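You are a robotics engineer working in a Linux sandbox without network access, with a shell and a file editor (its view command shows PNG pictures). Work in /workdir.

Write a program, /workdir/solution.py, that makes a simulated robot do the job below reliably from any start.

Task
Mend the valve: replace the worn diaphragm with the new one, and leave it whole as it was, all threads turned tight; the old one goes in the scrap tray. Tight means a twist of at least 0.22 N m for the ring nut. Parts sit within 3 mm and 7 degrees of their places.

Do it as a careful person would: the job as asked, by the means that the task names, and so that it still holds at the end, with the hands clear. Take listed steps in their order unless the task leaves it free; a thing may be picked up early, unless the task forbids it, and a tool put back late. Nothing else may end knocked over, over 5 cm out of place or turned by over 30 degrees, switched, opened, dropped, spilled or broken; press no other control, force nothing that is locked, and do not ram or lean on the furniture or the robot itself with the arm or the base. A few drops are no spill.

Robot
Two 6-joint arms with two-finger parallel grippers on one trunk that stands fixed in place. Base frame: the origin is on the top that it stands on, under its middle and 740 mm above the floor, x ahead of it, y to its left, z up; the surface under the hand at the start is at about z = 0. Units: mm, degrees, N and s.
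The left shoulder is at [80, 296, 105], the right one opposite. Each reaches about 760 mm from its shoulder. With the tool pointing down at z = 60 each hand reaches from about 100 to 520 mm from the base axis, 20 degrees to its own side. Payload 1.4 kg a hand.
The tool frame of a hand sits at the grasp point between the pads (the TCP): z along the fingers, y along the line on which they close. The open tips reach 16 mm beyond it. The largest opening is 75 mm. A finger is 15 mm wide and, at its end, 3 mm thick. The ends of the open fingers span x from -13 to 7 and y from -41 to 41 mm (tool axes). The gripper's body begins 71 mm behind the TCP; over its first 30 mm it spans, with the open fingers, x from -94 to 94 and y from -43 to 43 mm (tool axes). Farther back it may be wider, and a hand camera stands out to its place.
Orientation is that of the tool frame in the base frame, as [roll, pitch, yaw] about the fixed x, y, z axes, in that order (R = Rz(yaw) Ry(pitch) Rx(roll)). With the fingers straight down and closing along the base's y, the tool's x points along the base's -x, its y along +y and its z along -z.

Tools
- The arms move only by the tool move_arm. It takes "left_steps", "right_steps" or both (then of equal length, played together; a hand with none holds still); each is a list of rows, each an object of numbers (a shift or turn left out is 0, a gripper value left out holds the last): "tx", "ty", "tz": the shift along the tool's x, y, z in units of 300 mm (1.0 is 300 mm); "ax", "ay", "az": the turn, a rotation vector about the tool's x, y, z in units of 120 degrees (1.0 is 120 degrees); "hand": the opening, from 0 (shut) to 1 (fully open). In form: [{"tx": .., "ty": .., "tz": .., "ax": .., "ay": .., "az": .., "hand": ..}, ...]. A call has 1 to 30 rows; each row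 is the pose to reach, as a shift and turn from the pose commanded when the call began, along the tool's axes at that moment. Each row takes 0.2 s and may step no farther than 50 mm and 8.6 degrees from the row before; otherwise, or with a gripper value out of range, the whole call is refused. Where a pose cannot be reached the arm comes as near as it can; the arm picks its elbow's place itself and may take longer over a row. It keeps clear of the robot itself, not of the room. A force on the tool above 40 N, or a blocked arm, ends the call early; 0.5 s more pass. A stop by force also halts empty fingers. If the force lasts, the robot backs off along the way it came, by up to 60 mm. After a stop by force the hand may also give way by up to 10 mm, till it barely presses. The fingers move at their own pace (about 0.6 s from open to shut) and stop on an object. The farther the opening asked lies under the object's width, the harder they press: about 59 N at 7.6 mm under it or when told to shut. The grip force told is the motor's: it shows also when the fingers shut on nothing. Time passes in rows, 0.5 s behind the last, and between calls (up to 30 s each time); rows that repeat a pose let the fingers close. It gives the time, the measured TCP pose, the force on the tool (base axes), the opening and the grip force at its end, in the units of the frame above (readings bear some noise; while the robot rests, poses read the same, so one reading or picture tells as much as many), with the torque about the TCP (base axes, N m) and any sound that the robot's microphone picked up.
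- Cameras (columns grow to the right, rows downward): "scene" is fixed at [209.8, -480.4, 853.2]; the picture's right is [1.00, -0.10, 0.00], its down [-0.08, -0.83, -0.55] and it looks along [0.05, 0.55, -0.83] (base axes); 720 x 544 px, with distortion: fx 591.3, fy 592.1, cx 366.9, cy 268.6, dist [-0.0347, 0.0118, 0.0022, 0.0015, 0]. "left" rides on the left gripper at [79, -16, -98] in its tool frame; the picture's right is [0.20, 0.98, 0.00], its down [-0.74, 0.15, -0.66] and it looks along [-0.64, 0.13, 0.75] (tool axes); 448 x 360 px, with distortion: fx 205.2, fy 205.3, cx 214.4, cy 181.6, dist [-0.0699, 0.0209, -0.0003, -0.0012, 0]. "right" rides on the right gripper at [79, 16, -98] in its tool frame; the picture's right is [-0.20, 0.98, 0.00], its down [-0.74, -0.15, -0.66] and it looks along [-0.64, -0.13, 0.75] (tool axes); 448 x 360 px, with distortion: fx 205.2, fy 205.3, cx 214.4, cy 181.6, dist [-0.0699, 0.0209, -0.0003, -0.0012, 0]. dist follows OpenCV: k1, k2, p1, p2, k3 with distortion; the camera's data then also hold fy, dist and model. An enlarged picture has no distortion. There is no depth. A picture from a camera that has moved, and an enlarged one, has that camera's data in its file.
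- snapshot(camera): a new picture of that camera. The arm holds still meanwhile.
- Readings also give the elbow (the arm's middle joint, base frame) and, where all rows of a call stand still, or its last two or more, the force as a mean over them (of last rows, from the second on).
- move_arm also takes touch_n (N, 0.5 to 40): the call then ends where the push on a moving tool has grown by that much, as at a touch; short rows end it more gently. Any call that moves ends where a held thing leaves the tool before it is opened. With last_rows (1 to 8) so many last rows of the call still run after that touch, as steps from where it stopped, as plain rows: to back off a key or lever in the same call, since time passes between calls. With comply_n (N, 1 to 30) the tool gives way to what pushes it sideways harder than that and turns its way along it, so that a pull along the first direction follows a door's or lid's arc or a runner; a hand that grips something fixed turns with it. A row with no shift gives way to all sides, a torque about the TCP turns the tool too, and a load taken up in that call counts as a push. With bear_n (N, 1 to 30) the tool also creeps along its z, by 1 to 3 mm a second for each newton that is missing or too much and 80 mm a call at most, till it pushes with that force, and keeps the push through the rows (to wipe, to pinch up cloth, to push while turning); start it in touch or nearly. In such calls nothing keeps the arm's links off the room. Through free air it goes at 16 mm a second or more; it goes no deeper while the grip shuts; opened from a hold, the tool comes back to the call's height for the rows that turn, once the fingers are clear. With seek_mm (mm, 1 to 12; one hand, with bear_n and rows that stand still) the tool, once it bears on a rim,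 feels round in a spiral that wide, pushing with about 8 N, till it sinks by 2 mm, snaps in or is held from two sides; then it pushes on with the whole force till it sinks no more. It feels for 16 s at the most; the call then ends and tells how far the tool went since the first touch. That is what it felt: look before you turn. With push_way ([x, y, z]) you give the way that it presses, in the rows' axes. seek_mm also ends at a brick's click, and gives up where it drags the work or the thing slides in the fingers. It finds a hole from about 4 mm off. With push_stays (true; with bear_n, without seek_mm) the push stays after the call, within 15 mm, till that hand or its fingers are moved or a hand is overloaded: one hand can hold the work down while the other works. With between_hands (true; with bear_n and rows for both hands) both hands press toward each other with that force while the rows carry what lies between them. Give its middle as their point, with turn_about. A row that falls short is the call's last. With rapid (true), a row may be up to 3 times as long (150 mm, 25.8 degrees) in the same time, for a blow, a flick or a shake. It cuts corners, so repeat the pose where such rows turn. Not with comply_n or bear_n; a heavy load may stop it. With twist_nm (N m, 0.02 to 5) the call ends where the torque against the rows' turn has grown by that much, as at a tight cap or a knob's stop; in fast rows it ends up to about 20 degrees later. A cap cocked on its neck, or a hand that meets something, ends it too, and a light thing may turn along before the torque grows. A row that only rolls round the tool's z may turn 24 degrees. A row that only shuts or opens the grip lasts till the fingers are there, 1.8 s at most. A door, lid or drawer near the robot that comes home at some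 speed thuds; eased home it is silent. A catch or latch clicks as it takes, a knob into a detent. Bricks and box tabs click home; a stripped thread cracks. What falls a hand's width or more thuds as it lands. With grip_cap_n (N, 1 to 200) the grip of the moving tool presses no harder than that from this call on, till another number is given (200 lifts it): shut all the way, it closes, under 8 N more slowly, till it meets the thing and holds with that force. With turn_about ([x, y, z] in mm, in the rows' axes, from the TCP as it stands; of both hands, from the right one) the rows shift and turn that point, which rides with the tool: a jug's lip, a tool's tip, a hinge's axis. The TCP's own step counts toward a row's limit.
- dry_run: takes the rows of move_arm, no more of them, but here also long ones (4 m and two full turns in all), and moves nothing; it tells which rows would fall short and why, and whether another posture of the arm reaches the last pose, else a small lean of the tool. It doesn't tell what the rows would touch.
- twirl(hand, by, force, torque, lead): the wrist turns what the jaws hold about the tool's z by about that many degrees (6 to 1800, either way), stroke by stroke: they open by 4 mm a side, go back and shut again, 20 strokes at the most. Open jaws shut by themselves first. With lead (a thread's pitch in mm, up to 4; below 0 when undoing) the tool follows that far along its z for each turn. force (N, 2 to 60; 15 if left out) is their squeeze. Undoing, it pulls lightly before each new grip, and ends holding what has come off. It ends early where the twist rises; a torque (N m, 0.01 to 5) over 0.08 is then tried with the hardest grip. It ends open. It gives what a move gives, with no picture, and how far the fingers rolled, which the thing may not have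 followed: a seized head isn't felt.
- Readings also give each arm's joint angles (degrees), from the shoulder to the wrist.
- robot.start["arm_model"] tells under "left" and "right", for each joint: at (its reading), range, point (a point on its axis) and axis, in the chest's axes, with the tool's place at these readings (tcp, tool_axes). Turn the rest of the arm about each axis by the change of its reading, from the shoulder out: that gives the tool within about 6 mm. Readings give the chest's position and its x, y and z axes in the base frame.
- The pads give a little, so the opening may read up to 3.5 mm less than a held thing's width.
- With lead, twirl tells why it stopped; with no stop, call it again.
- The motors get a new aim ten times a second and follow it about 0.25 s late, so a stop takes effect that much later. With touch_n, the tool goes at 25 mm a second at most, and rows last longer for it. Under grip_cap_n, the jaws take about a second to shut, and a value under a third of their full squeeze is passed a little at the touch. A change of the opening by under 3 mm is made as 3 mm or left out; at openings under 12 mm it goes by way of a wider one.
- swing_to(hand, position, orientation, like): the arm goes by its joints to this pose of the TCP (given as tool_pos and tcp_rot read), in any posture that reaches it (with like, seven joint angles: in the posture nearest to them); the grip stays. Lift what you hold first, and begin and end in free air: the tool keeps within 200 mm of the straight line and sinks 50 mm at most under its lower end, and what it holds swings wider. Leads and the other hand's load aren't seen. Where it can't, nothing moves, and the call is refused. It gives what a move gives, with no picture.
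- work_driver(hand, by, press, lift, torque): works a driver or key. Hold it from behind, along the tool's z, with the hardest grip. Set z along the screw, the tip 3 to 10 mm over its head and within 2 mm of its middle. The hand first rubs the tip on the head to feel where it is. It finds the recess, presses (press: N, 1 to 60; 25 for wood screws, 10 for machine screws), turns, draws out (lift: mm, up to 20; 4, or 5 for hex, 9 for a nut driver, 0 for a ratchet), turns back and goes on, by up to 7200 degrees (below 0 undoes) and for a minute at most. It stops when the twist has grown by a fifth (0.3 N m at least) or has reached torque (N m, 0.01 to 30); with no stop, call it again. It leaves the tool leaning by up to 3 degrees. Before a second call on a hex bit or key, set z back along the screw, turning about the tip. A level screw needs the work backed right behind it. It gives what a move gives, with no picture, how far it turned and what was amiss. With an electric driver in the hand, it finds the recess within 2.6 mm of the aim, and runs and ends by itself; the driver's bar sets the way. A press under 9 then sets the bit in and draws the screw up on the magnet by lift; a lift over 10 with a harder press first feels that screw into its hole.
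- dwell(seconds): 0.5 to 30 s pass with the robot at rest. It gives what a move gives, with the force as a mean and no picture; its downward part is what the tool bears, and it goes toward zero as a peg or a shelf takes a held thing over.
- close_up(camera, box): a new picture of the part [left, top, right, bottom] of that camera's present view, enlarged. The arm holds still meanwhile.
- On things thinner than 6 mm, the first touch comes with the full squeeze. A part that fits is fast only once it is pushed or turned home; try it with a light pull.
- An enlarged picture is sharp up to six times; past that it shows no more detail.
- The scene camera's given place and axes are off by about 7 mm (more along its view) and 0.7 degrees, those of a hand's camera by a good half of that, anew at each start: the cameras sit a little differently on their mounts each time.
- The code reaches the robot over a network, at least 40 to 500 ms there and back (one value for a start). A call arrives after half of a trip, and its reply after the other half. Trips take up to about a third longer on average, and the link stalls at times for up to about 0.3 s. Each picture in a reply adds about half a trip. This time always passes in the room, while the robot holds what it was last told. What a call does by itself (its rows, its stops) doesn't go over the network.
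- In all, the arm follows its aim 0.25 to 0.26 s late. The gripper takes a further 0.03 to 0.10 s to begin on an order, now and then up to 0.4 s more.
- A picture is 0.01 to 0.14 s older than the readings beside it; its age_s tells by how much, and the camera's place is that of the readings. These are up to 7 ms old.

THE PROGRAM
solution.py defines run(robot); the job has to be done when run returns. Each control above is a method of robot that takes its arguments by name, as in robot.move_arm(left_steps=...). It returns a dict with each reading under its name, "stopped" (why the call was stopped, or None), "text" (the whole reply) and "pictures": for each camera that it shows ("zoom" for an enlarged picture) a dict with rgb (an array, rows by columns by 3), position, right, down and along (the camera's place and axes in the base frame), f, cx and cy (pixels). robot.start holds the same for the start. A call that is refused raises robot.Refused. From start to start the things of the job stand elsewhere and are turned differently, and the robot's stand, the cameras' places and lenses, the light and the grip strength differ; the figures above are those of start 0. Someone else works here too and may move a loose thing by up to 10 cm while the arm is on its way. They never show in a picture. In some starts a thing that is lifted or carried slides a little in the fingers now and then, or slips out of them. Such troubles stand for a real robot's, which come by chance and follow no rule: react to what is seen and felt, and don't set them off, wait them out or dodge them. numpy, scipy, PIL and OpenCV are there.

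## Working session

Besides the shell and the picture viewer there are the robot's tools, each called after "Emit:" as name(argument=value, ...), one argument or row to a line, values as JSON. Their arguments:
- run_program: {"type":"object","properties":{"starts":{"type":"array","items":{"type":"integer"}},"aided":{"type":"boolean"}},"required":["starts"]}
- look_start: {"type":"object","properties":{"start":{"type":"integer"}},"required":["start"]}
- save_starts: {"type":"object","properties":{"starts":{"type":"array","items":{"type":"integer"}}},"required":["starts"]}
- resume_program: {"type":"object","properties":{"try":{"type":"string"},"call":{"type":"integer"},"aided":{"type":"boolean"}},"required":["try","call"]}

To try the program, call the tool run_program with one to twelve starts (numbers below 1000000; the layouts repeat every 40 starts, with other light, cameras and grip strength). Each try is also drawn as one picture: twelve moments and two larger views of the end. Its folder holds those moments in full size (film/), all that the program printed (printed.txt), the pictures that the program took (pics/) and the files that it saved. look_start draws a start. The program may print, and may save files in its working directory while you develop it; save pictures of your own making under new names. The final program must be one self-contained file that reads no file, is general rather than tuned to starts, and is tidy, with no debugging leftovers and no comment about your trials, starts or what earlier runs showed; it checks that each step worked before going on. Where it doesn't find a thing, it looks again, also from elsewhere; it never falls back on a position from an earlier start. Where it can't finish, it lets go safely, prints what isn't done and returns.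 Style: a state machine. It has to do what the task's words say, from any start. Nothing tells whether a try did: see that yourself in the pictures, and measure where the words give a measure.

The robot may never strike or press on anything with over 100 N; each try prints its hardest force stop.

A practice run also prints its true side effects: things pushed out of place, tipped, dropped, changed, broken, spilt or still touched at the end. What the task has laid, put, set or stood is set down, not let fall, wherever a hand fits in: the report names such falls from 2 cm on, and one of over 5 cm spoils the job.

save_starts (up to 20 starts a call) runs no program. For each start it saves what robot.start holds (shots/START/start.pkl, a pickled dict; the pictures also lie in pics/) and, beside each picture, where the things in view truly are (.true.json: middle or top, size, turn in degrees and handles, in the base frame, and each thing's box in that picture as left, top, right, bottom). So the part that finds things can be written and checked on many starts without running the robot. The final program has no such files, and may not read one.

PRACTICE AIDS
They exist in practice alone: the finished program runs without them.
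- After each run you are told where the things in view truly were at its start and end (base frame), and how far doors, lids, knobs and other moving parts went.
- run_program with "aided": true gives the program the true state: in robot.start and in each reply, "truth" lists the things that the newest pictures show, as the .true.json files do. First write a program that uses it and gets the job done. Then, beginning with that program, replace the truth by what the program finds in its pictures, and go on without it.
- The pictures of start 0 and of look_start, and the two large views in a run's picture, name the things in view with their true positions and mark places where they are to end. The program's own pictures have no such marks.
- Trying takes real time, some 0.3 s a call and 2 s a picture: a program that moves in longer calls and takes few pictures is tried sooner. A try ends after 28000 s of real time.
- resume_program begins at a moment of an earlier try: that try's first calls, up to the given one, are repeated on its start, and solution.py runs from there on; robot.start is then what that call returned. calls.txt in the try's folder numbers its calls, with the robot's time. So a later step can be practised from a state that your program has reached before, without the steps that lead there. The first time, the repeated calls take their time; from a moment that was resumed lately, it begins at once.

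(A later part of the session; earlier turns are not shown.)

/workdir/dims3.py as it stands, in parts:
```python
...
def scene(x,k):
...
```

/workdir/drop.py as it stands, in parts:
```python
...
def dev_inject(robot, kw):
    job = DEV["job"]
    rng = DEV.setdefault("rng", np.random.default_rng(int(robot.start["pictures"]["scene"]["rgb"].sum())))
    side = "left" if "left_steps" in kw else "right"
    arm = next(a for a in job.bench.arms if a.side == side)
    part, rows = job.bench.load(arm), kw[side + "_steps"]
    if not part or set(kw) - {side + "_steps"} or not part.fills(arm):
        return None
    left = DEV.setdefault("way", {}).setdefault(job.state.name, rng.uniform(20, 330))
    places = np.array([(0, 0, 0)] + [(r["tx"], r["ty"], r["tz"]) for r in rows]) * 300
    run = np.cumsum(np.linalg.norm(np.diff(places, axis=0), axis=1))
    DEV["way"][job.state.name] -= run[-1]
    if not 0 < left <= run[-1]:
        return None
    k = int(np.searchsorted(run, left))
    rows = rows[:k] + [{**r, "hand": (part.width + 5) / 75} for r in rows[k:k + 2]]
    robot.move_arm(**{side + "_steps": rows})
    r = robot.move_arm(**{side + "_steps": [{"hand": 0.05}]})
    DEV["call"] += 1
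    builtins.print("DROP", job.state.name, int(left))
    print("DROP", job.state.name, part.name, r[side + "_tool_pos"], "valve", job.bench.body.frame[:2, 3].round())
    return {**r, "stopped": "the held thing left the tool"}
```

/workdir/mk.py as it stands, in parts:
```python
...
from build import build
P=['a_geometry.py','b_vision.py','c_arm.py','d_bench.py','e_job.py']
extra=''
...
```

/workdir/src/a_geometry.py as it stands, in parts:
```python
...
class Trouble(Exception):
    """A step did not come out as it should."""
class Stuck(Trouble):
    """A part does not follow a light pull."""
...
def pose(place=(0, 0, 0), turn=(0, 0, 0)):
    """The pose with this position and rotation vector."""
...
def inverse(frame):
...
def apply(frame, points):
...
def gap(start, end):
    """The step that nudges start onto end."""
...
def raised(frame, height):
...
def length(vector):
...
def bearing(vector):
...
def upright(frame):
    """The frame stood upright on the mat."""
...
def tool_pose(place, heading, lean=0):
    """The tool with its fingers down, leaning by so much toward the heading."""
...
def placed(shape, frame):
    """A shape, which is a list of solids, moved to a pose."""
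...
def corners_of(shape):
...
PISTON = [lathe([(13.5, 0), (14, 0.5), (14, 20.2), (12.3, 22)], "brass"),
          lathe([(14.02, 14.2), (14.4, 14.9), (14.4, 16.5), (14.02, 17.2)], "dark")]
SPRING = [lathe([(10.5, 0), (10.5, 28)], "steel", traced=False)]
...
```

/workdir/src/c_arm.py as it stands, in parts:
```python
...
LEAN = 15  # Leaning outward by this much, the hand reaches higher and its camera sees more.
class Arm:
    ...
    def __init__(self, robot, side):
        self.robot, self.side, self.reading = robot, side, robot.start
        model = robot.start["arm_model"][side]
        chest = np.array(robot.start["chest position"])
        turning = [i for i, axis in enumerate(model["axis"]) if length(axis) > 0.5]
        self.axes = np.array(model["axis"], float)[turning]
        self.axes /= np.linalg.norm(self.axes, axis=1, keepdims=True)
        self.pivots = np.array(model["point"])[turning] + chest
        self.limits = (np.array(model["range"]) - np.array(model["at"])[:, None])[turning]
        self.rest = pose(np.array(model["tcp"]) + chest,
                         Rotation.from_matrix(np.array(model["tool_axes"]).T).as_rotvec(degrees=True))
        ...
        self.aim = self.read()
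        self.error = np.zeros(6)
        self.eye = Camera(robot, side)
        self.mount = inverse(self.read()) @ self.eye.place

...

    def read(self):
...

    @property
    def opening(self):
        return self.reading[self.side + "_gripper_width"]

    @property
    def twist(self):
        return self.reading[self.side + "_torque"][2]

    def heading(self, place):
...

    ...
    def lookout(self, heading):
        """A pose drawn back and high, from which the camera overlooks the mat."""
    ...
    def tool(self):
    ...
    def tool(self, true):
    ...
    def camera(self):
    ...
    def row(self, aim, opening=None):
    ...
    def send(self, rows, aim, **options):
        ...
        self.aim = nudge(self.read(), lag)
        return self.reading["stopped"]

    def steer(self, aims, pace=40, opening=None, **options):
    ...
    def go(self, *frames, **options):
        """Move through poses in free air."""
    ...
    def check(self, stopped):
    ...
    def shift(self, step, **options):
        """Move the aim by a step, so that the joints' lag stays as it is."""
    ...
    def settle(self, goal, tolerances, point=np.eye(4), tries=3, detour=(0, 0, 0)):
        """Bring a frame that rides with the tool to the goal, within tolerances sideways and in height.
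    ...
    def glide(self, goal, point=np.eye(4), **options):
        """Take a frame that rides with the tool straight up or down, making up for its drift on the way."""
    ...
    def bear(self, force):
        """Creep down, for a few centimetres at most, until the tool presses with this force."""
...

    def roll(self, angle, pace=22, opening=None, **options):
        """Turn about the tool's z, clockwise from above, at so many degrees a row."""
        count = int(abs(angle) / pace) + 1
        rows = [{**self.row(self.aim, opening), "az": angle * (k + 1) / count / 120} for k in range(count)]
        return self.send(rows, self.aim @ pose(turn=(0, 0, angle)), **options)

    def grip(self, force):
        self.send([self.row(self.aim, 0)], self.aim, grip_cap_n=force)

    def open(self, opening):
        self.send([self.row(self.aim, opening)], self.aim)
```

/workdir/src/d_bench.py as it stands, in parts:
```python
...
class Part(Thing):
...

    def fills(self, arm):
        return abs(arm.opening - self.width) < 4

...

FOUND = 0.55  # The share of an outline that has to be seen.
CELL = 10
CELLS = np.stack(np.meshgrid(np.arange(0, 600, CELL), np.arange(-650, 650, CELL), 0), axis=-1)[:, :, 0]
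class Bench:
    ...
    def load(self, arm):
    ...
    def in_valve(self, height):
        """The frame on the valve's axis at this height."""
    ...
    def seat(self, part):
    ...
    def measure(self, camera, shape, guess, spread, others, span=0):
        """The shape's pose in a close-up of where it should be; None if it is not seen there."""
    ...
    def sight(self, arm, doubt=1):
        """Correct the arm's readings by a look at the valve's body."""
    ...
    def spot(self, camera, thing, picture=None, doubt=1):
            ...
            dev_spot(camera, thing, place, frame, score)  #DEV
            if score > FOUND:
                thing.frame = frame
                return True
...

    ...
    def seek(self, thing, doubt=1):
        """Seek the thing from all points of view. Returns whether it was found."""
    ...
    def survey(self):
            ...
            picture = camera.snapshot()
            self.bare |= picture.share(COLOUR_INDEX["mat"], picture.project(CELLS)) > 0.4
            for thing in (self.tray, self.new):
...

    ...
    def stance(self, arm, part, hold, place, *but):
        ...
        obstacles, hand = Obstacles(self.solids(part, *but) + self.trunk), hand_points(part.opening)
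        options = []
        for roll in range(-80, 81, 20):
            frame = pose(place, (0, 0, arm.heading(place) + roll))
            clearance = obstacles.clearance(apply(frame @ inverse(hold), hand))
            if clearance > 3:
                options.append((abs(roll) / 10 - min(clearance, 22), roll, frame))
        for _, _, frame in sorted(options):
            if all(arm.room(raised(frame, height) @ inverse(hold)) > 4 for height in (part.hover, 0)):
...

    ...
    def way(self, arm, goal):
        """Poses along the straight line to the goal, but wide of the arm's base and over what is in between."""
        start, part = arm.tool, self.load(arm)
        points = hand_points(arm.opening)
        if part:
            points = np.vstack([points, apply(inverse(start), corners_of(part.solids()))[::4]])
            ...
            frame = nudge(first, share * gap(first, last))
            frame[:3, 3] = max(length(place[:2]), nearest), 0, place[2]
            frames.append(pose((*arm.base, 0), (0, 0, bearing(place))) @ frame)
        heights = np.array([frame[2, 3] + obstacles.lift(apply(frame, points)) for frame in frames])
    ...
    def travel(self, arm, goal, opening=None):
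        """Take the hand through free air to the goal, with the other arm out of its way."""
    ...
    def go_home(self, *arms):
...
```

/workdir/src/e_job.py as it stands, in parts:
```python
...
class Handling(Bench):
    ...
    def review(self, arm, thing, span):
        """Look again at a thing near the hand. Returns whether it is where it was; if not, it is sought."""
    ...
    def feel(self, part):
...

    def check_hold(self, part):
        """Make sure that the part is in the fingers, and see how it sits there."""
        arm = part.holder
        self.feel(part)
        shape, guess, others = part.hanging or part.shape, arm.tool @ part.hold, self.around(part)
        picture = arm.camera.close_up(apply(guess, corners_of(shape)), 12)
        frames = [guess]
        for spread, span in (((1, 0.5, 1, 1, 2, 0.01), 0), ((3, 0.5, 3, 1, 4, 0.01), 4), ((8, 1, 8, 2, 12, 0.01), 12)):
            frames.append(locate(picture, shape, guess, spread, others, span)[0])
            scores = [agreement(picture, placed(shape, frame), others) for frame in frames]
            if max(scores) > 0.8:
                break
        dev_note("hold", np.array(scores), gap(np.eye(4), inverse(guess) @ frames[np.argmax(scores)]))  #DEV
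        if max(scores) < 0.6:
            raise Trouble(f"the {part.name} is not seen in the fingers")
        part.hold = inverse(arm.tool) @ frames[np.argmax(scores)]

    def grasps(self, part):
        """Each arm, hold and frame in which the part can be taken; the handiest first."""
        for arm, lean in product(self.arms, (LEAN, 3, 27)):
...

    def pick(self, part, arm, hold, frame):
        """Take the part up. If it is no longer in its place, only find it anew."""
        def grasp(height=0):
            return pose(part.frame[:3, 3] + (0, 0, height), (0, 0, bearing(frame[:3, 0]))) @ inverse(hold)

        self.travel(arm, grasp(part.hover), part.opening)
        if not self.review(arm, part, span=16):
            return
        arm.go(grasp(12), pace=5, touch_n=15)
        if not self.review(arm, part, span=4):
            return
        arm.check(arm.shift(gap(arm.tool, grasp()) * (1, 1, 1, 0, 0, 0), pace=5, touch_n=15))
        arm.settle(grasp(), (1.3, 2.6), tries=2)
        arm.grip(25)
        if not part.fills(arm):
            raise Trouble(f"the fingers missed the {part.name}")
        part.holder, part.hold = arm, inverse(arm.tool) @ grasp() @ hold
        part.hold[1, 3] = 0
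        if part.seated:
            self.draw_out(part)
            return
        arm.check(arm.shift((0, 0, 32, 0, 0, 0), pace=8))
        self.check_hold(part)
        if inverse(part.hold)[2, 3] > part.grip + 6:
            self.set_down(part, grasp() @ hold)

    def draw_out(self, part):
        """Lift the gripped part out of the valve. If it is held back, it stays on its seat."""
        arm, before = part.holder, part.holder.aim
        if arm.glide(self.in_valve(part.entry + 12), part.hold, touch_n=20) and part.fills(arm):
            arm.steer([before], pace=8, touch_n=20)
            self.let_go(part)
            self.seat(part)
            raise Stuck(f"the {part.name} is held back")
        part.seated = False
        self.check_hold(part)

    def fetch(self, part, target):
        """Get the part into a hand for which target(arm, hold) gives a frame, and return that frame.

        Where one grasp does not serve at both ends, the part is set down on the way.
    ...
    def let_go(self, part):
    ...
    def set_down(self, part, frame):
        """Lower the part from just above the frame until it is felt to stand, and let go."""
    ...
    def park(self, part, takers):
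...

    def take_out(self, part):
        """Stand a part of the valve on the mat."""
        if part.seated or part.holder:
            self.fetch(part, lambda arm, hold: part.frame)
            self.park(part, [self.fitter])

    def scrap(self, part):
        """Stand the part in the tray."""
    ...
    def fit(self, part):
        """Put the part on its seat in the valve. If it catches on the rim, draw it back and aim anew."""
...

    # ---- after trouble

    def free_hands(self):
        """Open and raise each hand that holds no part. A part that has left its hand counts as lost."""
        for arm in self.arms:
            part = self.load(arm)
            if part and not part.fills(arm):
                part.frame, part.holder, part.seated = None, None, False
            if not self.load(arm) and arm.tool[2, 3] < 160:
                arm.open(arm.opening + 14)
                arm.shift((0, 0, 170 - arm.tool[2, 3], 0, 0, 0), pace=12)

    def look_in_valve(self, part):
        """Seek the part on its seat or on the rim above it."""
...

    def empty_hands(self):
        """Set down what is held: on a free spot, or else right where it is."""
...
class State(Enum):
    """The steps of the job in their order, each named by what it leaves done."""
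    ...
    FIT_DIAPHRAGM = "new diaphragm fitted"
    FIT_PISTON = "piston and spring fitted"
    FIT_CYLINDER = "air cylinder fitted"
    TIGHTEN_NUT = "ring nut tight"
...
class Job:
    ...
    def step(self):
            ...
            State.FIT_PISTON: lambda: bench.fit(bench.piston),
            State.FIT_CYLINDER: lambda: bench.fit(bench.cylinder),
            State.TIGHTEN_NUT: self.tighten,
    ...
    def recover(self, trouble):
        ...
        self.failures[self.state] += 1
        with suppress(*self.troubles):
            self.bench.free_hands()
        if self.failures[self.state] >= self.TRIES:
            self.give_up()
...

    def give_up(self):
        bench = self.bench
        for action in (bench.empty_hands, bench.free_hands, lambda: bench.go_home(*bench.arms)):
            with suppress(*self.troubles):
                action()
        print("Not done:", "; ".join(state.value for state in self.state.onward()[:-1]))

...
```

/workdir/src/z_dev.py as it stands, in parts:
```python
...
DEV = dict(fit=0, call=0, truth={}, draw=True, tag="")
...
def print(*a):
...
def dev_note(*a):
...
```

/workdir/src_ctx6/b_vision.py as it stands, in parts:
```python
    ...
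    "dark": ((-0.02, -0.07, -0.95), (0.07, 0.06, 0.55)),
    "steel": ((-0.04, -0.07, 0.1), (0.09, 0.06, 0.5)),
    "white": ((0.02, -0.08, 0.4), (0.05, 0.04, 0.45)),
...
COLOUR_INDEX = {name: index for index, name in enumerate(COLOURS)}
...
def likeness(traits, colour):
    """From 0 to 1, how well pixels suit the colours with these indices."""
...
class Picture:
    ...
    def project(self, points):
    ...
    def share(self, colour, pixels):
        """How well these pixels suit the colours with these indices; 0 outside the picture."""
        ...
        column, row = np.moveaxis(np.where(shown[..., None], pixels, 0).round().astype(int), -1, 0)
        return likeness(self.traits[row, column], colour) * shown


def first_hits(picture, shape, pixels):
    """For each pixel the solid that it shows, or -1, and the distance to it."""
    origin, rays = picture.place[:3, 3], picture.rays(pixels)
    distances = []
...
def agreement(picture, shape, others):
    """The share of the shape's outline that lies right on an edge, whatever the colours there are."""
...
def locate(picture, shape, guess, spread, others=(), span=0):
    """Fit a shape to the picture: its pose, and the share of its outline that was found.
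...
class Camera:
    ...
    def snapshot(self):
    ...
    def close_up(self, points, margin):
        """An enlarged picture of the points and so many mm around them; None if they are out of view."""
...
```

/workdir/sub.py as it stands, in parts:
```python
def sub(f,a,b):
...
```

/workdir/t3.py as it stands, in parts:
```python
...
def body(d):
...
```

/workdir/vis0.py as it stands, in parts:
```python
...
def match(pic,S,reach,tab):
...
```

```bash
cd /workdir; grep -A4 "^DROP" runs/027_*/log.txt | grep "DROP\|TRUTH" | sed 's/runs.027_start//; s/.log.txt. */ /' | cut -c1-130; python3 lg.py 027_start163 232 252 -t | cut -c1-150
```

```text
161 DROP LIFT_CYLINDER air cylinder [194.5, 77.8, 105.7] valve [316. 110.]
161 TRUTH air cylinder ([218.0, 77.0, 37.0], 0) -104.0
161 TRUTH ring nut ([219.0, 78.0, 9.0], 0) -14.0
161 DROP SCRAP_DIAPHRAGM worn diaphragm [314.9, -176.7, 63.5] valve [316. 110.]
161 TRUTH worn diaphragm ([326.0, -178.0, 17.0], 0) -113.0
161 DROP FIT_DIAPHRAGM new diaphragm [309.0, 107.5, 99.9] valve [316. 110.]
161 TRUTH new diaphragm ([310.0, 100.0, 76.0], 0) 40.0
161 DROP FIT_PISTON piston [311.5, 106.7, 124.6] valve [316. 110.]
161 TRUTH new diaphragm ([310.0, 101.0, 75.0], 0) 33.0
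161 TRUTH valve piston ([116.0, 336.0, 14.0], 90) 173.0
161 TRUTH return spring ([144.0, 542.0, 10.0], 90) -75.0
162 DROP LIFT_CYLINDER air cylinder [224.2, -99.5, 142.1] valve [ 311. -146.]
162 TRUTH air cylinder ([178.0, -121.0, 25.0], 110) -91.0
162 TRUTH ring nut ([178.0, -121.0, 27.0], 125) 164.0
163 DROP LIFT_CYLINDER air cylinder [229.7, -37.3, 87.7] valve [ 262. -203.]
163 TRUTH air cylinder ([227.0, -48.0, 37.0], 1) -65.0
163 TRUTH ring nut ([228.0, -48.0, 9.0], 0) 23.0
163 DROP LIFT_PISTON piston [118.6, -71.8, 30.1] valve [ 262. -203.]
163 TRUTH valve piston ([117.0, -73.0, 15.0], 0) -42.0
163 TRUTH return spring ([117.0, -73.0, 36.0], 0) -45.0
163 DROP FIT_DIAPHRAGM new diaphragm [246.5, -414.4, 73.1] valve [ 262. -203.]
163 TRUTH new diaphragm ([242.0, -427.0, 13.0], 0) -44.0
163 DROP FIT_PISTON piston [259.7, -202.5, 111.6] valve [ 262. -203.]
163 TRUTH valve piston ([260.0, -200.0, 91.0], 0) -91.0
163 TRUTH return spring ([260.0, -201.0, 112.0], 0) -94.0
163 DROP FIT_CYLINDER air cylinder [263.2, -197.2, 193.9] valve [ 262. -203.]
163 TRUTH return spring ([343.0, -176.0, 22.0], 128) -68.0
163 TRUTH air cylinder ([342.0, -174.0, 30.0], 128) -77.0
163 TRUTH ring nut ([350.0, -178.0, 9.0], 180) -156.0
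165 DROP LIFT_CYLINDER air cylinder [211.6, -104.4, 117.6] valve [ 308. -150.]
165 TRUTH valve piston ([309.0, -150.0, 91.0], 0) -89.0
165 TRUTH air cylinder ([232.0, -47.0, 30.0], 135) 79.0
165 TRUTH ring nut ([232.0, -38.0, 9.0], 180) -6.0
166 DROP LIFT_PISTON piston [138.9, -32.1, 85.1] valve [ 163. -156.]
166 TRUTH valve piston ([145.0, -69.0, 15.0], 0) -75.0
166 TRUTH return spring ([163.0, -98.0, 18.0], 89) 145.0
166 DROP SCRAP_DIAPHRAGM worn diaphragm [196.2, -438.8, 128.4] valve [ 163. -156.]
166 TRUTH worn diaphragm ([186.0, -329.0, 13.0], 0) -177.0
166 DROP FIT_DIAPHRAGM new diaphragm [151.6, -152.3, 108.6] valve [ 163. -156.]
166 TRUTH new diaphragm ([160.0, -150.0, 75.0], 0) -53.0
167 DROP SCRAP_DIAPHRAGM worn diaphragm [342.7, 24.8, 98.6] valve [312. 201.]
167 TRUTH worn diaphragm ([349.0, 59.0, 12.0], 118) -122.0
169 DROP LIFT_CYLINDER air cylinder [179.8, -30.3, 171.5] valve [209. -98.]
169 TRUTH air cylinder ([173.0, 55.0, 23.0], 102) 52.0
169 TRUTH ring nut ([175.0, 42.0, 27.0], 117) 1.0
171 DROP LIFT_CYLINDER air cylinder [147.6, 83.3, 84.6] valve [307.  93.]
171 TRUTH air cylinder ([151.0, 82.0, 38.0], 2) -117.0
171 TRUTH ring nut ([153.0, 83.0, 9.0], 0) -27.0
173 DROP LIFT_PISTON piston [285.1, -354.6, 93.2] valve [ 310. -201.]
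173 TRUTH valve piston ([288.0, -318.0, 19.0], 0) -120.0
173 TRUTH return spring ([289.0, -319.0, 40.0], 0) -116.0
174 DROP LIFT_CYLINDER air cylinder [165.7, 83.7, 98.9] valve [306.  87.]
174 TRUTH air cylinder ([201.0, 103.0, 37.0], 0) -107.0
174 TRUTH ring nut ([200.0, 104.0, 9.0], 0) -15.0
174 DROP SCRAP_DIAPHRAGM worn diaphragm [333.1, 1.4, 103.0] valve [306.  87.]
174 TRUTH worn diaphragm ([331.0, 42.0, 21.0], 0) -94.0
174 DROP FIT_DIAPHRAGM new diaphragm [270.1, 64.9, 117.7] valve [306.  87.]
174 TRUTH new diaphragm ([240.0, 60.0, 13.0], 0) 98.0
175 DROP LIFT_CYLINDER air cylinder [236.1, -137.9, 194.6] valve [ 259. -196.]
175 TRUTH return spring ([260.0, -201.0, 112.0], 0) -90.0
175 TRUTH air cylinder ([231.0, -70.0, 25.0], 85) -15.0
175 TRUTH ring nut ([232.0, -76.0, 27.0], 90) 13.0
#232 [297] r go<cross<travel n1 : at [259.8 -201.2 121.5] Fz 2.0 Mz -0.05 w 27.4 g 24.8
 note hold [0.76 0.74 0.74 0.75] [0. 0. -0. 0. 0. -0.]
DROP FIT_PISTON piston [259.7, -202.5, 111.6] valve [262. -203.]
 TRUTH valve piston ([260.0, -200.0, 91.0], 0) -91.0
 TRUTH return spring ([260.0, -201.0, 112.0], 0) -94.0
#236 [300] r settle<line_up<fit n3 : at [259.7 -203.8 112.4] Fz 2.3 Mz -0.04 w 27.0 g 21.6 STOP the held thing left the tool
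Trouble: the right arm was stopped: the held thing left the tool
=== STATE FIT_PISTON call 237 real 694 error [('right', ([-0.6, -1.2, 0.8, 0.8, -0. , 0.3])), ('left', ([0. , -0. , -5.7, 1.9, 3.7, -0. ]))]
 note stock worn diaphragm 0.0
 note stock new diaphragm 0.2
 note stock air cylinder 0.14
 TRUTH new diaphragm ([259.0, -200.0, 75.0], 0) 16.0
 TRUTH valve piston ([259.0, -201.0, 98.0], 0) -91.0
 TRUTH return spring ([259.0, -201.0, 119.0], 0) -94.0
#239 [301] r go<cross<travel n1 : at [258.7 -204.6 119.9] Fz -4.3 Mz -0.01 w 27.0 g 21.4
 TRUTH valve piston ([259.0, -201.0, 99.0], 0) -91.0
 TRUTH return spring ([259.0, -201.0, 120.0], 0) -94.0
#240 [302] r go<cross<travel n2 : at [258.7 -204.2 120.9] Fz -3.0 Mz 0.01 w 27.0 g 21.5
 TRUTH new diaphragm ([260.0, -200.0, 75.0], 0) 16.0
 TRUTH valve piston ([260.0, -200.0, 99.0], 0) -91.0
 TRUTH return spring ([260.0, -201.0, 120.0], 0) -94.0
#241 [303] r go<cross<travel n1 : at [259.7 -204. 120.9] Fz -0.1 Mz -0.01 w 27.0 g 21.3
 note hold [0.19 0.18 0.38 0.41] [-1.7 -0.05 -1.81 -0.26 3.37 -0. ]
Trouble: the piston is not seen in the fingers
=== STATE FIT_PISTON call 244 real 710 error [('right', ([0.3, -1.2, 0.8, 0.7, 0.1, 0.3])), ('left', ([0. , -0. , -5.7, 1.9, 3.7, -0. ]))]
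 note stock worn diaphragm 0.0
 note stock new diaphragm 0.19
 note stock air cylinder 0.15
 TRUTH new diaphragm ([259.0, -201.0, 76.0], 2) 16.0
 TRUTH valve piston ([258.0, -201.0, 100.0], 0) -91.0
 TRUTH return spring ([259.0, -201.0, 121.0], 0) -94.0
#246 [305] r go<cross<travel n2 : at [258.9 -203.9 121.4] Fz -2.5 Mz 0.01 w 27.0 g 21.9
 TRUTH new diaphragm ([259.0, -200.0, 75.0], 0) 16.0
 TRUTH valve piston ([260.0, -201.0, 98.0], 0) -91.0
 TRUTH return spring ([260.0, -201.0, 119.0], 0) -94.0
#247 [306] r go<cross<travel n1 : at [259.8 -203.1 119.9] Fz 1.4 Mz 0.04 w 27.0 g 21.5
 TRUTH valve piston ([260.0, -200.0, 98.0], 0) -91.0
 note hold [0.19 0.12 0.37 0.38] [-1.76 -0.05 -1.75 -0.26 3.41 -0. ]
Trouble: the piston is not seen in the fingers
=== STATE FIT_PISTON call 250 real 726 error [('right', ([0.1, -2. , 0.8, 0.7, 0.1, 0.2])), ('left', ([0. , -0. , -5.7, 1.9, 3.7, -0. ]))]
 note stock worn diaphragm 0.0
 note stock new diaphragm 0.19
 note stock air cylinder 0.15
 TRUTH new diaphragm ([259.0, -201.0, 76.0], 3) 17.0
 TRUTH valve piston ([258.0, -201.0, 98.0], 0) -91.0
 TRUTH return spring ([259.0, -201.0, 119.0], 0) -94.0
#252 [308] r go<cross<travel n2 : at [258.9 -204.7 120.1] Fz -2.9 Mz 0.01 w 27.0 g 21.1
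 TRUTH new diaphragm ([259.0, -200.0, 75.0], 0) 16.0
 TRUTH valve piston ([260.0, -200.0, 98.0], 0) -91.0
 TRUTH return spring ([260.0, -201.0, 119.0], 0) -94.0
```

```bash
cd /workdir; cat > inl.py <<'E'
import re,glob,sys,os,numpy as np
D={}
for r in sorted(sum((glob.glob('/workdir/runs/'+a+'*') for a in sys.argv[1:]),[])):
    L=open(r+'/log.txt').read().split('\n');st=None
    for i,l in enumerate(L):
        m=re.match(r'=== STATE (\w+)',l)
        if m: st=m[1]
        m=re.match(r'\s+fit (\d+) measure.* n (\d+) inl ([\d.]+).*sd \[.* ([\d.]+) *\]',l)
        if m:
            k='nut' if 'note nut' in L[i+1] else 'released' if 'note released' in L[i+1] else 'part' if float(m[4])<.02 else 'body/tray'
            D.setdefault((k,st),[]).append((float(m[3]),int(m[2]),r[-3:],m[1]))
for k in sorted(D):
    v=sorted(D[k]);print(k,len(v),'med',v[len(v)//2][0],' '.join('%.2f(n%d,%s/%s)'%x for x in v[:3]))
E
python3 inl.py 025 026
```

```text
('body/tray', 'FIT_CYLINDER') 95 med 0.87 0.63(n364,126/94) 0.66(n364,126/92) 0.70(n290,126/99)
('body/tray', 'FIT_DIAPHRAGM') 109 med 0.89 0.74(n373,126/75) 0.75(n343,158/78) 0.77(n306,126/70)
('body/tray', 'FIT_PISTON') 92 med 0.88 0.71(n332,123/106) 0.71(n362,126/80) 0.71(n364,126/85)
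('body/tray', 'LIFT_CYLINDER') 42 med 0.9 0.71(n267,126/47) 0.75(n275,135/44) 0.77(n294,126/48)
('body/tray', 'LIFT_PISTON') 42 med 0.88 0.74(n328,126/54) 0.74(n364,135/49) 0.75(n340,129/48)
('body/tray', 'SCRAP_DIAPHRAGM') 85 med 0.9 0.43(n159,135/59) 0.77(n232,140/56) 0.77(n354,126/59)
('body/tray', 'TIGHTEN_NUT') 93 med 0.89 0.73(n270,126/101) 0.77(n287,135/105) 0.78(n260,126/106)
('body/tray', 'UNDO_NUT') 124 med 0.86 0.71(n265,126/42) 0.73(n291,135/39) 0.74(n291,135/39)
('nut', 'TIGHTEN_NUT') 30 med 0.88 0.75(n143,143/102) 0.75(n146,135/109) 0.76(n148,125/104)
('nut', 'UNDO_NUT') 31 med 0.86 0.69(n146,135/43) 0.71(n146,158/46) 0.72(n143,135/53)
('part', 'FIT_CYLINDER') 42 med 0.92 0.84(n211,156/89) 0.85(n171,133/85) 0.85(n210,158/102)
('part', 'FIT_DIAPHRAGM') 43 med 0.99 0.00(n122,148/66) 0.78(n176,135/70) 0.84(n175,134/58)
('part', 'FIT_PISTON') 45 med 0.69 0.39(n127,158/89) 0.46(n129,156/76) 0.47(n131,158/91)
('part', 'LIFT_CYLINDER') 21 med 0.9 0.83(n198,158/55) 0.83(n199,143/47) 0.84(n198,148/53)
('part', 'LIFT_PISTON') 21 med 0.72 0.46(n167,156/52) 0.52(n168,123/78) 0.63(n165,143/54)
('part', 'SCRAP_DIAPHRAGM') 6 med 0.97 0.85(n175,156/59) 0.95(n174,120/57) 0.96(n119,120/56)
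('released', 'FIT_CYLINDER') 21 med 0.88 0.82(n211,156/101) 0.82(n212,131/99) 0.82(n212,133/94)
('released', 'FIT_DIAPHRAGM') 21 med 0.95 0.76(n96,134/68) 0.78(n97,131/70) 0.79(n97,156/75)
('released', 'FIT_PISTON') 21 med 0.86 0.77(n191,158/100) 0.78(n188,143/80) 0.79(n190,156/87)
```

```bash
cd /workdir; cat > /tmp/e.py <<'E'
from sub import sub
f='b_vision.py'
sub(f,'''    "steel": ((''','''    "black": ((-0.02, -0.15, -1.5), (0.15, 0.25, 0.55)),
    "steel": ((''')
sub(f,'''        return likeness(self.traits[row, column], colour) * shown
''','''        return likeness(self.traits[row, column], colour) * shown

    def shows_mat(self, points):
        """For each point whether the bare mat is seen in its direction."""
        return self.share(COLOUR_INDEX["mat"], self.project(points)) > 0.35
''')
f='a_geometry.py'
sub(f,'(14.02, 17.2)], "dark")]','(14.02, 17.2)], "black")]')
f='c_arm.py'
sub(f,'''        self.error = np.zeros(6)
''','''        self.error = np.zeros(6)
        self.gripped = None  # The opening at which the fingers took hold.
''')
sub(f,'''    @property
    def twist(self):''','''    @property
    def holding(self):
        """Whether the fingers still press on what they gripped."""
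        pressing = self.reading[self.side + "_finger_force"] > 3
        return self.gripped is not None and pressing and abs(self.opening - self.gripped) < 2.5

    @property
    def twist(self):''')
sub(f,'''        return self.reading["stopped"]
''','''        if self.gripped is not None and not self.holding:
            self.gripped = None
            return "its hold is lost"
        return self.reading["stopped"]
''')
sub(f,'def roll(self, angle, pace=22, opening=None, **options):','def roll(self, angle, pace=22, **options):')
sub(f,'rows = [{**self.row(self.aim, opening), "az": angle * (k + 1) / count / 120} for k in range(count)]','rows = [{"az": angle * (k + 1) / count / 120} for k in range(count)]')
sub(f,'''grip_cap_n=force)

    def open(self, opening):
''','''grip_cap_n=force)
        self.gripped = self.opening

    def open(self, opening):
        self.gripped = None
''')
f='d_bench.py'
sub(f,'return abs(arm.opening - self.width) < 4','return arm.holding and abs(arm.opening - self.width) < 4')
sub(f,'FOUND = 0.55  # The share of an outline that has to be seen.','FOUND, SPOTTED = 0.55, 0.62  # The share of an outline that must be seen, where it is expected and elsewhere.')
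sub(f,'''            if score > FOUND:
                thing.frame = frame''','''            if score > SPOTTED:
                thing.frame = frame''')
sub(f,'self.bare |= picture.share(COLOUR_INDEX["mat"], picture.project(CELLS)) > 0.4','self.bare |= picture.shows_mat(CELLS)')
sub(f,'''        options = []
        for roll in range(-80, 81, 20):
            frame = pose(place, (0, 0, arm.heading(place) + roll))
            clearance = obstacles.clearance(apply(frame @ inverse(hold), hand))
            if clearance > 3:
                options.append((abs(roll) / 10 - min(clearance, 22), roll, frame))
''','''        sight_line = np.linspace((0, 0, 12), apply(inverse(hold), arm.mount[:3, 3]), 12)[1:]
        options = []
        for roll in range(-80, 81, 20):
            frame = pose(place, (0, 0, arm.heading(place) + roll))
            clearance = obstacles.clearance(apply(frame @ inverse(hold), hand))
            view = obstacles.clearance(apply(frame, sight_line))
            if clearance > 3:
                options.append((abs(roll) / 10 - min(clearance, 22) - min(view, 14), roll, frame))
''')
sub(f,'''        """Poses along the straight line to the goal, but wide of the arm's base and over what is in between."""''','''        """Poses along the straight line to the goal, but wide of the arm's base and over what is in between.

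        A part is carried as low as that allows.
        """''')
sub(f,'''            frame[:3, 3] = max(length(place[:2]), nearest), 0, place[2]
''','''            height = min(start[2, 3], goal[2, 3]) if part and 0 < share < 1 else place[2]
            frame[:3, 3] = max(length(place[:2]), nearest), 0, height
''')
f='e_job.py'
s=open('src/'+f).read()
a=s.index('    def check_hold(self, part):');b=s.index('    def grasps(self, part):')
s=s[:a]+'''    def check_hold(self, part):
        """Make sure that the part is in the fingers, and see how it sits there; it may have slid or swung."""
        arm = part.holder
        self.feel(part)
        shape, others, held = part.hanging or part.shape, self.around(part), arm.tool @ part.hold
        picture = arm.camera.close_up(apply(held, corners_of(shape)), 16)
        best = (agreement(picture, placed(shape, held), others), held)
        for slide, span in ((0, 0), (0, 4), (0, 12), (10, 6), (20, 6), (30, 6)):
            spread = (1 + span / 2, 0.5, 1 + span / 2, 1, 2 + 0.8 * span, 0.01)
            frame, _ = locate(picture, shape, raised(held, -slide), spread, others, span)
            best = max(best, (agreement(picture, placed(shape, frame), others), frame), key=lambda fit: fit[0])
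            if best[0] > 0.8:
                break
        dev_note("hold", np.array([best[0]]), gap(np.eye(4), inverse(held) @ best[1]), slide, span)  #DEV
        if best[0] < 0.6:
            raise Trouble(f"the {part.name} is not seen in the fingers")
        part.hold = inverse(arm.tool) @ best[1]

'''+s[b:]
a=s.index('    def pick(self, part, arm, hold, frame):');b=s.index('    def fetch(self, part, target):')
s=s[:a]+'''    def pick(self, part, arm, hold, frame):
        """Take the part up. If it is no longer in its place, only find it anew; if it slides, put it back."""
        def stand():
            """The part's frame, stood upright about the place where the pads will lie."""
            pads = np.array([0, 0, part.grip - 10])
            return pose(apply(part.frame, pads) - pads, (0, 0, bearing(frame[:3, 0])))

        self.travel(arm, raised(stand(), part.hover) @ inverse(hold), part.opening)
        if not self.review(arm, part, span=16):
            return
        arm.go(raised(stand(), 12) @ inverse(hold), pace=5, touch_n=15)
        if not self.review(arm, part, span=4):
            return
        arm.check(arm.shift(gap(arm.tool @ hold, stand()) * (1, 1, 1, 0, 0, 0), pace=5, touch_n=15))
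        arm.settle(stand(), (1.3, 2.6), hold, tries=2)
        arm.grip(25)
        seated, part.seated = part.seated, False
        part.holder, part.hold = arm, inverse(arm.tool) @ stand()
        part.hold[1, 3] = 0
        self.feel(part)
        if seated:
            self.draw_out(part)
            return
        arm.check(arm.shift((0, 0, 32, 0, 0, 0), pace=8))
        self.check_hold(part)
        if part.slid:
            self.set_down(part, stand())

    def draw_out(self, part):
        """Lift the gripped part out of the valve. If it is held back or slides, it is left on its seat."""
        arm = part.holder
        held_back = arm.glide(self.in_valve(part.entry + 12), part.hold, touch_n=20) and part.fills(arm)
        if not held_back:
            self.check_hold(part)
        if held_back or part.slid:
            arm.glide(self.in_valve(part.seat), part.hold, touch_n=12)
            arm.bear(3)
            self.let_go(part)
            self.seat(part)
        if held_back:
            raise Stuck(f"the {part.name} is held back")

'''+s[b:]
a=s.index('    def take_out(self, part):');b=s.index('    def scrap(self, part):')
s=s[:a]+'''    def take_out(self, part):
        """Stand a part of the valve on the mat."""
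        self.fetch(part, lambda arm, hold: hold)
        self.park(part, [self.fitter])

'''+s[b:]
a=s.index('    # ---- after trouble');b=s.index('    def empty_hands(self):')
s=s[:a]+'''    def check_spring(self):
        arm = self.fitter
        self.travel(arm, self.in_valve(165) @ tool_pose((0, 0, 0), 0, LEAN))
        self.sight(arm, 2)
        coils = apply(self.piston.frame, list(product(range(-6, 7, 2), range(-6, 7, 2), range(38, 49))))
        picture = arm.camera.close_up(coils, 15)
        dev_note("spring", picture.shows_mat(coils).mean())  #DEV
        if picture.shows_mat(coils).mean() > 0.85:
            raise Trouble("the spring is not on the piston")

    # ---- after trouble

    def free_hand(self, arm):
        """Open and raise the hand, unless it has a sound hold of a part. What it held counts as lost."""
        part = self.load(arm)
        if part:
            with suppress(Trouble):
                self.check_hold(part)
                return
            if part.fills(arm):
                arm.glide(upright(arm.tool @ part.hold), part.hold, touch_n=12)
            part.frame, part.holder = None, None
        arm.open(arm.opening + 14)
        arm.shift((0, 0, max(170 - arm.tool[2, 3], 0), 0, 0, 0), pace=12)
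        if part and length(gap(arm.tool, self.body.frame)[:2]) < 30:
            self.look_in_valve(part)

    def look_in_valve(self, part):
        """Seek the part on its seat and on the rim above it. Returns whether it is there."""
        arm = self.fitter
        self.travel(arm, arm.lookout(arm.heading(self.body.frame[:3, 3])))
        self.sight(arm, 3)
        for height in np.linspace(part.seat, part.entry, 3):
            found = self.measure(arm.camera, part.shape, self.in_valve(height), (4, 4, 6, 10, 10, 0.01),
                                 self.around(part), span=12)
            if found is not None and length(gap(found, self.body.frame)[:2]) < 15:
                part.frame, part.seated = found, True
                dev_note("in valve", part.name, gap(self.in_valve(part.seat), found))  #DEV
                return True
        return False

    def take_stock(self):
        """Seek each part that is lost, or in whose place the scene camera shows nothing but mat."""
        picture = self.scene.snapshot()
        around = np.array([(x, y, 10) for x, y in product(range(-30, 31, 4), repeat=2)])
        for part in self.parts:
            if part.holder or part.seated:
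                continue
            if part.frame is None or picture.shows_mat(part.frame[:3, 3] + around).mean() > 0.96:
                part.frame = None
                if not (self.seek(part, doubt=2) or self.look_in_valve(part)):
                    raise Trouble(f"the {part.name} is not found")

'''+s[b:]
open('src/'+f,'w').write(s)
sub(f,'''    FIT_PISTON = "piston and spring fitted"
''','''    FIT_PISTON = "piston fitted"
    CHECK_SPRING = "spring in place"
''')
sub(f,'''            State.FIT_CYLINDER: lambda''','''            State.CHECK_SPRING: bench.check_spring,
            State.FIT_CYLINDER: lambda''')
sub(f,'''        with suppress(*self.troubles):
            self.bench.free_hands()
''','''        self.free_hands()
''')
sub(f,'''    def give_up(self):
        bench = self.bench
        for action in (bench.empty_hands, bench.free_hands, lambda: bench.go_home(*bench.arms)):
            with suppress(*self.troubles):
                action()
''','''    def free_hands(self):
        for arm in self.bench.arms:
            with suppress(*self.troubles):
                self.bench.free_hand(arm)

    def give_up(self):
        bench = self.bench
        for action in (bench.empty_hands, self.free_hands, lambda: bench.go_home(*bench.arms)):
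            with suppress(*self.troubles):
                action()
''')
sub('d_bench.py','''    def fills(self, arm):''','''    @property
    def slid(self):
        """Whether it hangs too low in the fingers to be carried safely."""
        return inverse(self.hold)[2, 3] > self.grip + 5

    def fills(self, arm):''')
s=open('drop.py').read()
s=s.replace('''    left = DEV''','''    if job.state.name not in DEV.setdefault("states", rng.permutation(["LIFT_CYLINDER", "LIFT_PISTON", "SCRAP_DIAPHRAGM", "FIT_DIAPHRAGM", "FIT_PISTON", "FIT_CYLINDER"])[:3]):
        return None
    left = DEV''').replace('if not part or set(kw) - {side + "_steps"} or','if not part or set(kw) - {side + "_steps", "touch_n"} or').replace("rng.uniform(20, 330)","rng.uniform(5, 300)").replace('''    DEV["call"] += 1
''','''    DEV["call"] += 1
    DEV["way"][job.state.name] = -1
''').replace('''    builtins.print("DROP", job.state.name, int(left))
''','')
open('drop.py','w').write(s)
E
python3 /tmp/e.py && python3 mk.py extra=drop.py; grep -n "slid\b" src/*.py | head
```

```text
src/d_bench.py:47:    def slid(self):
src/e_job.py:26:        """Make sure that the part is in the fingers, and see how it sits there; it may have slid or swung."""
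src/e_job.py:76:        if part.slid:
src/e_job.py:85:        if held_back or part.slid:
```

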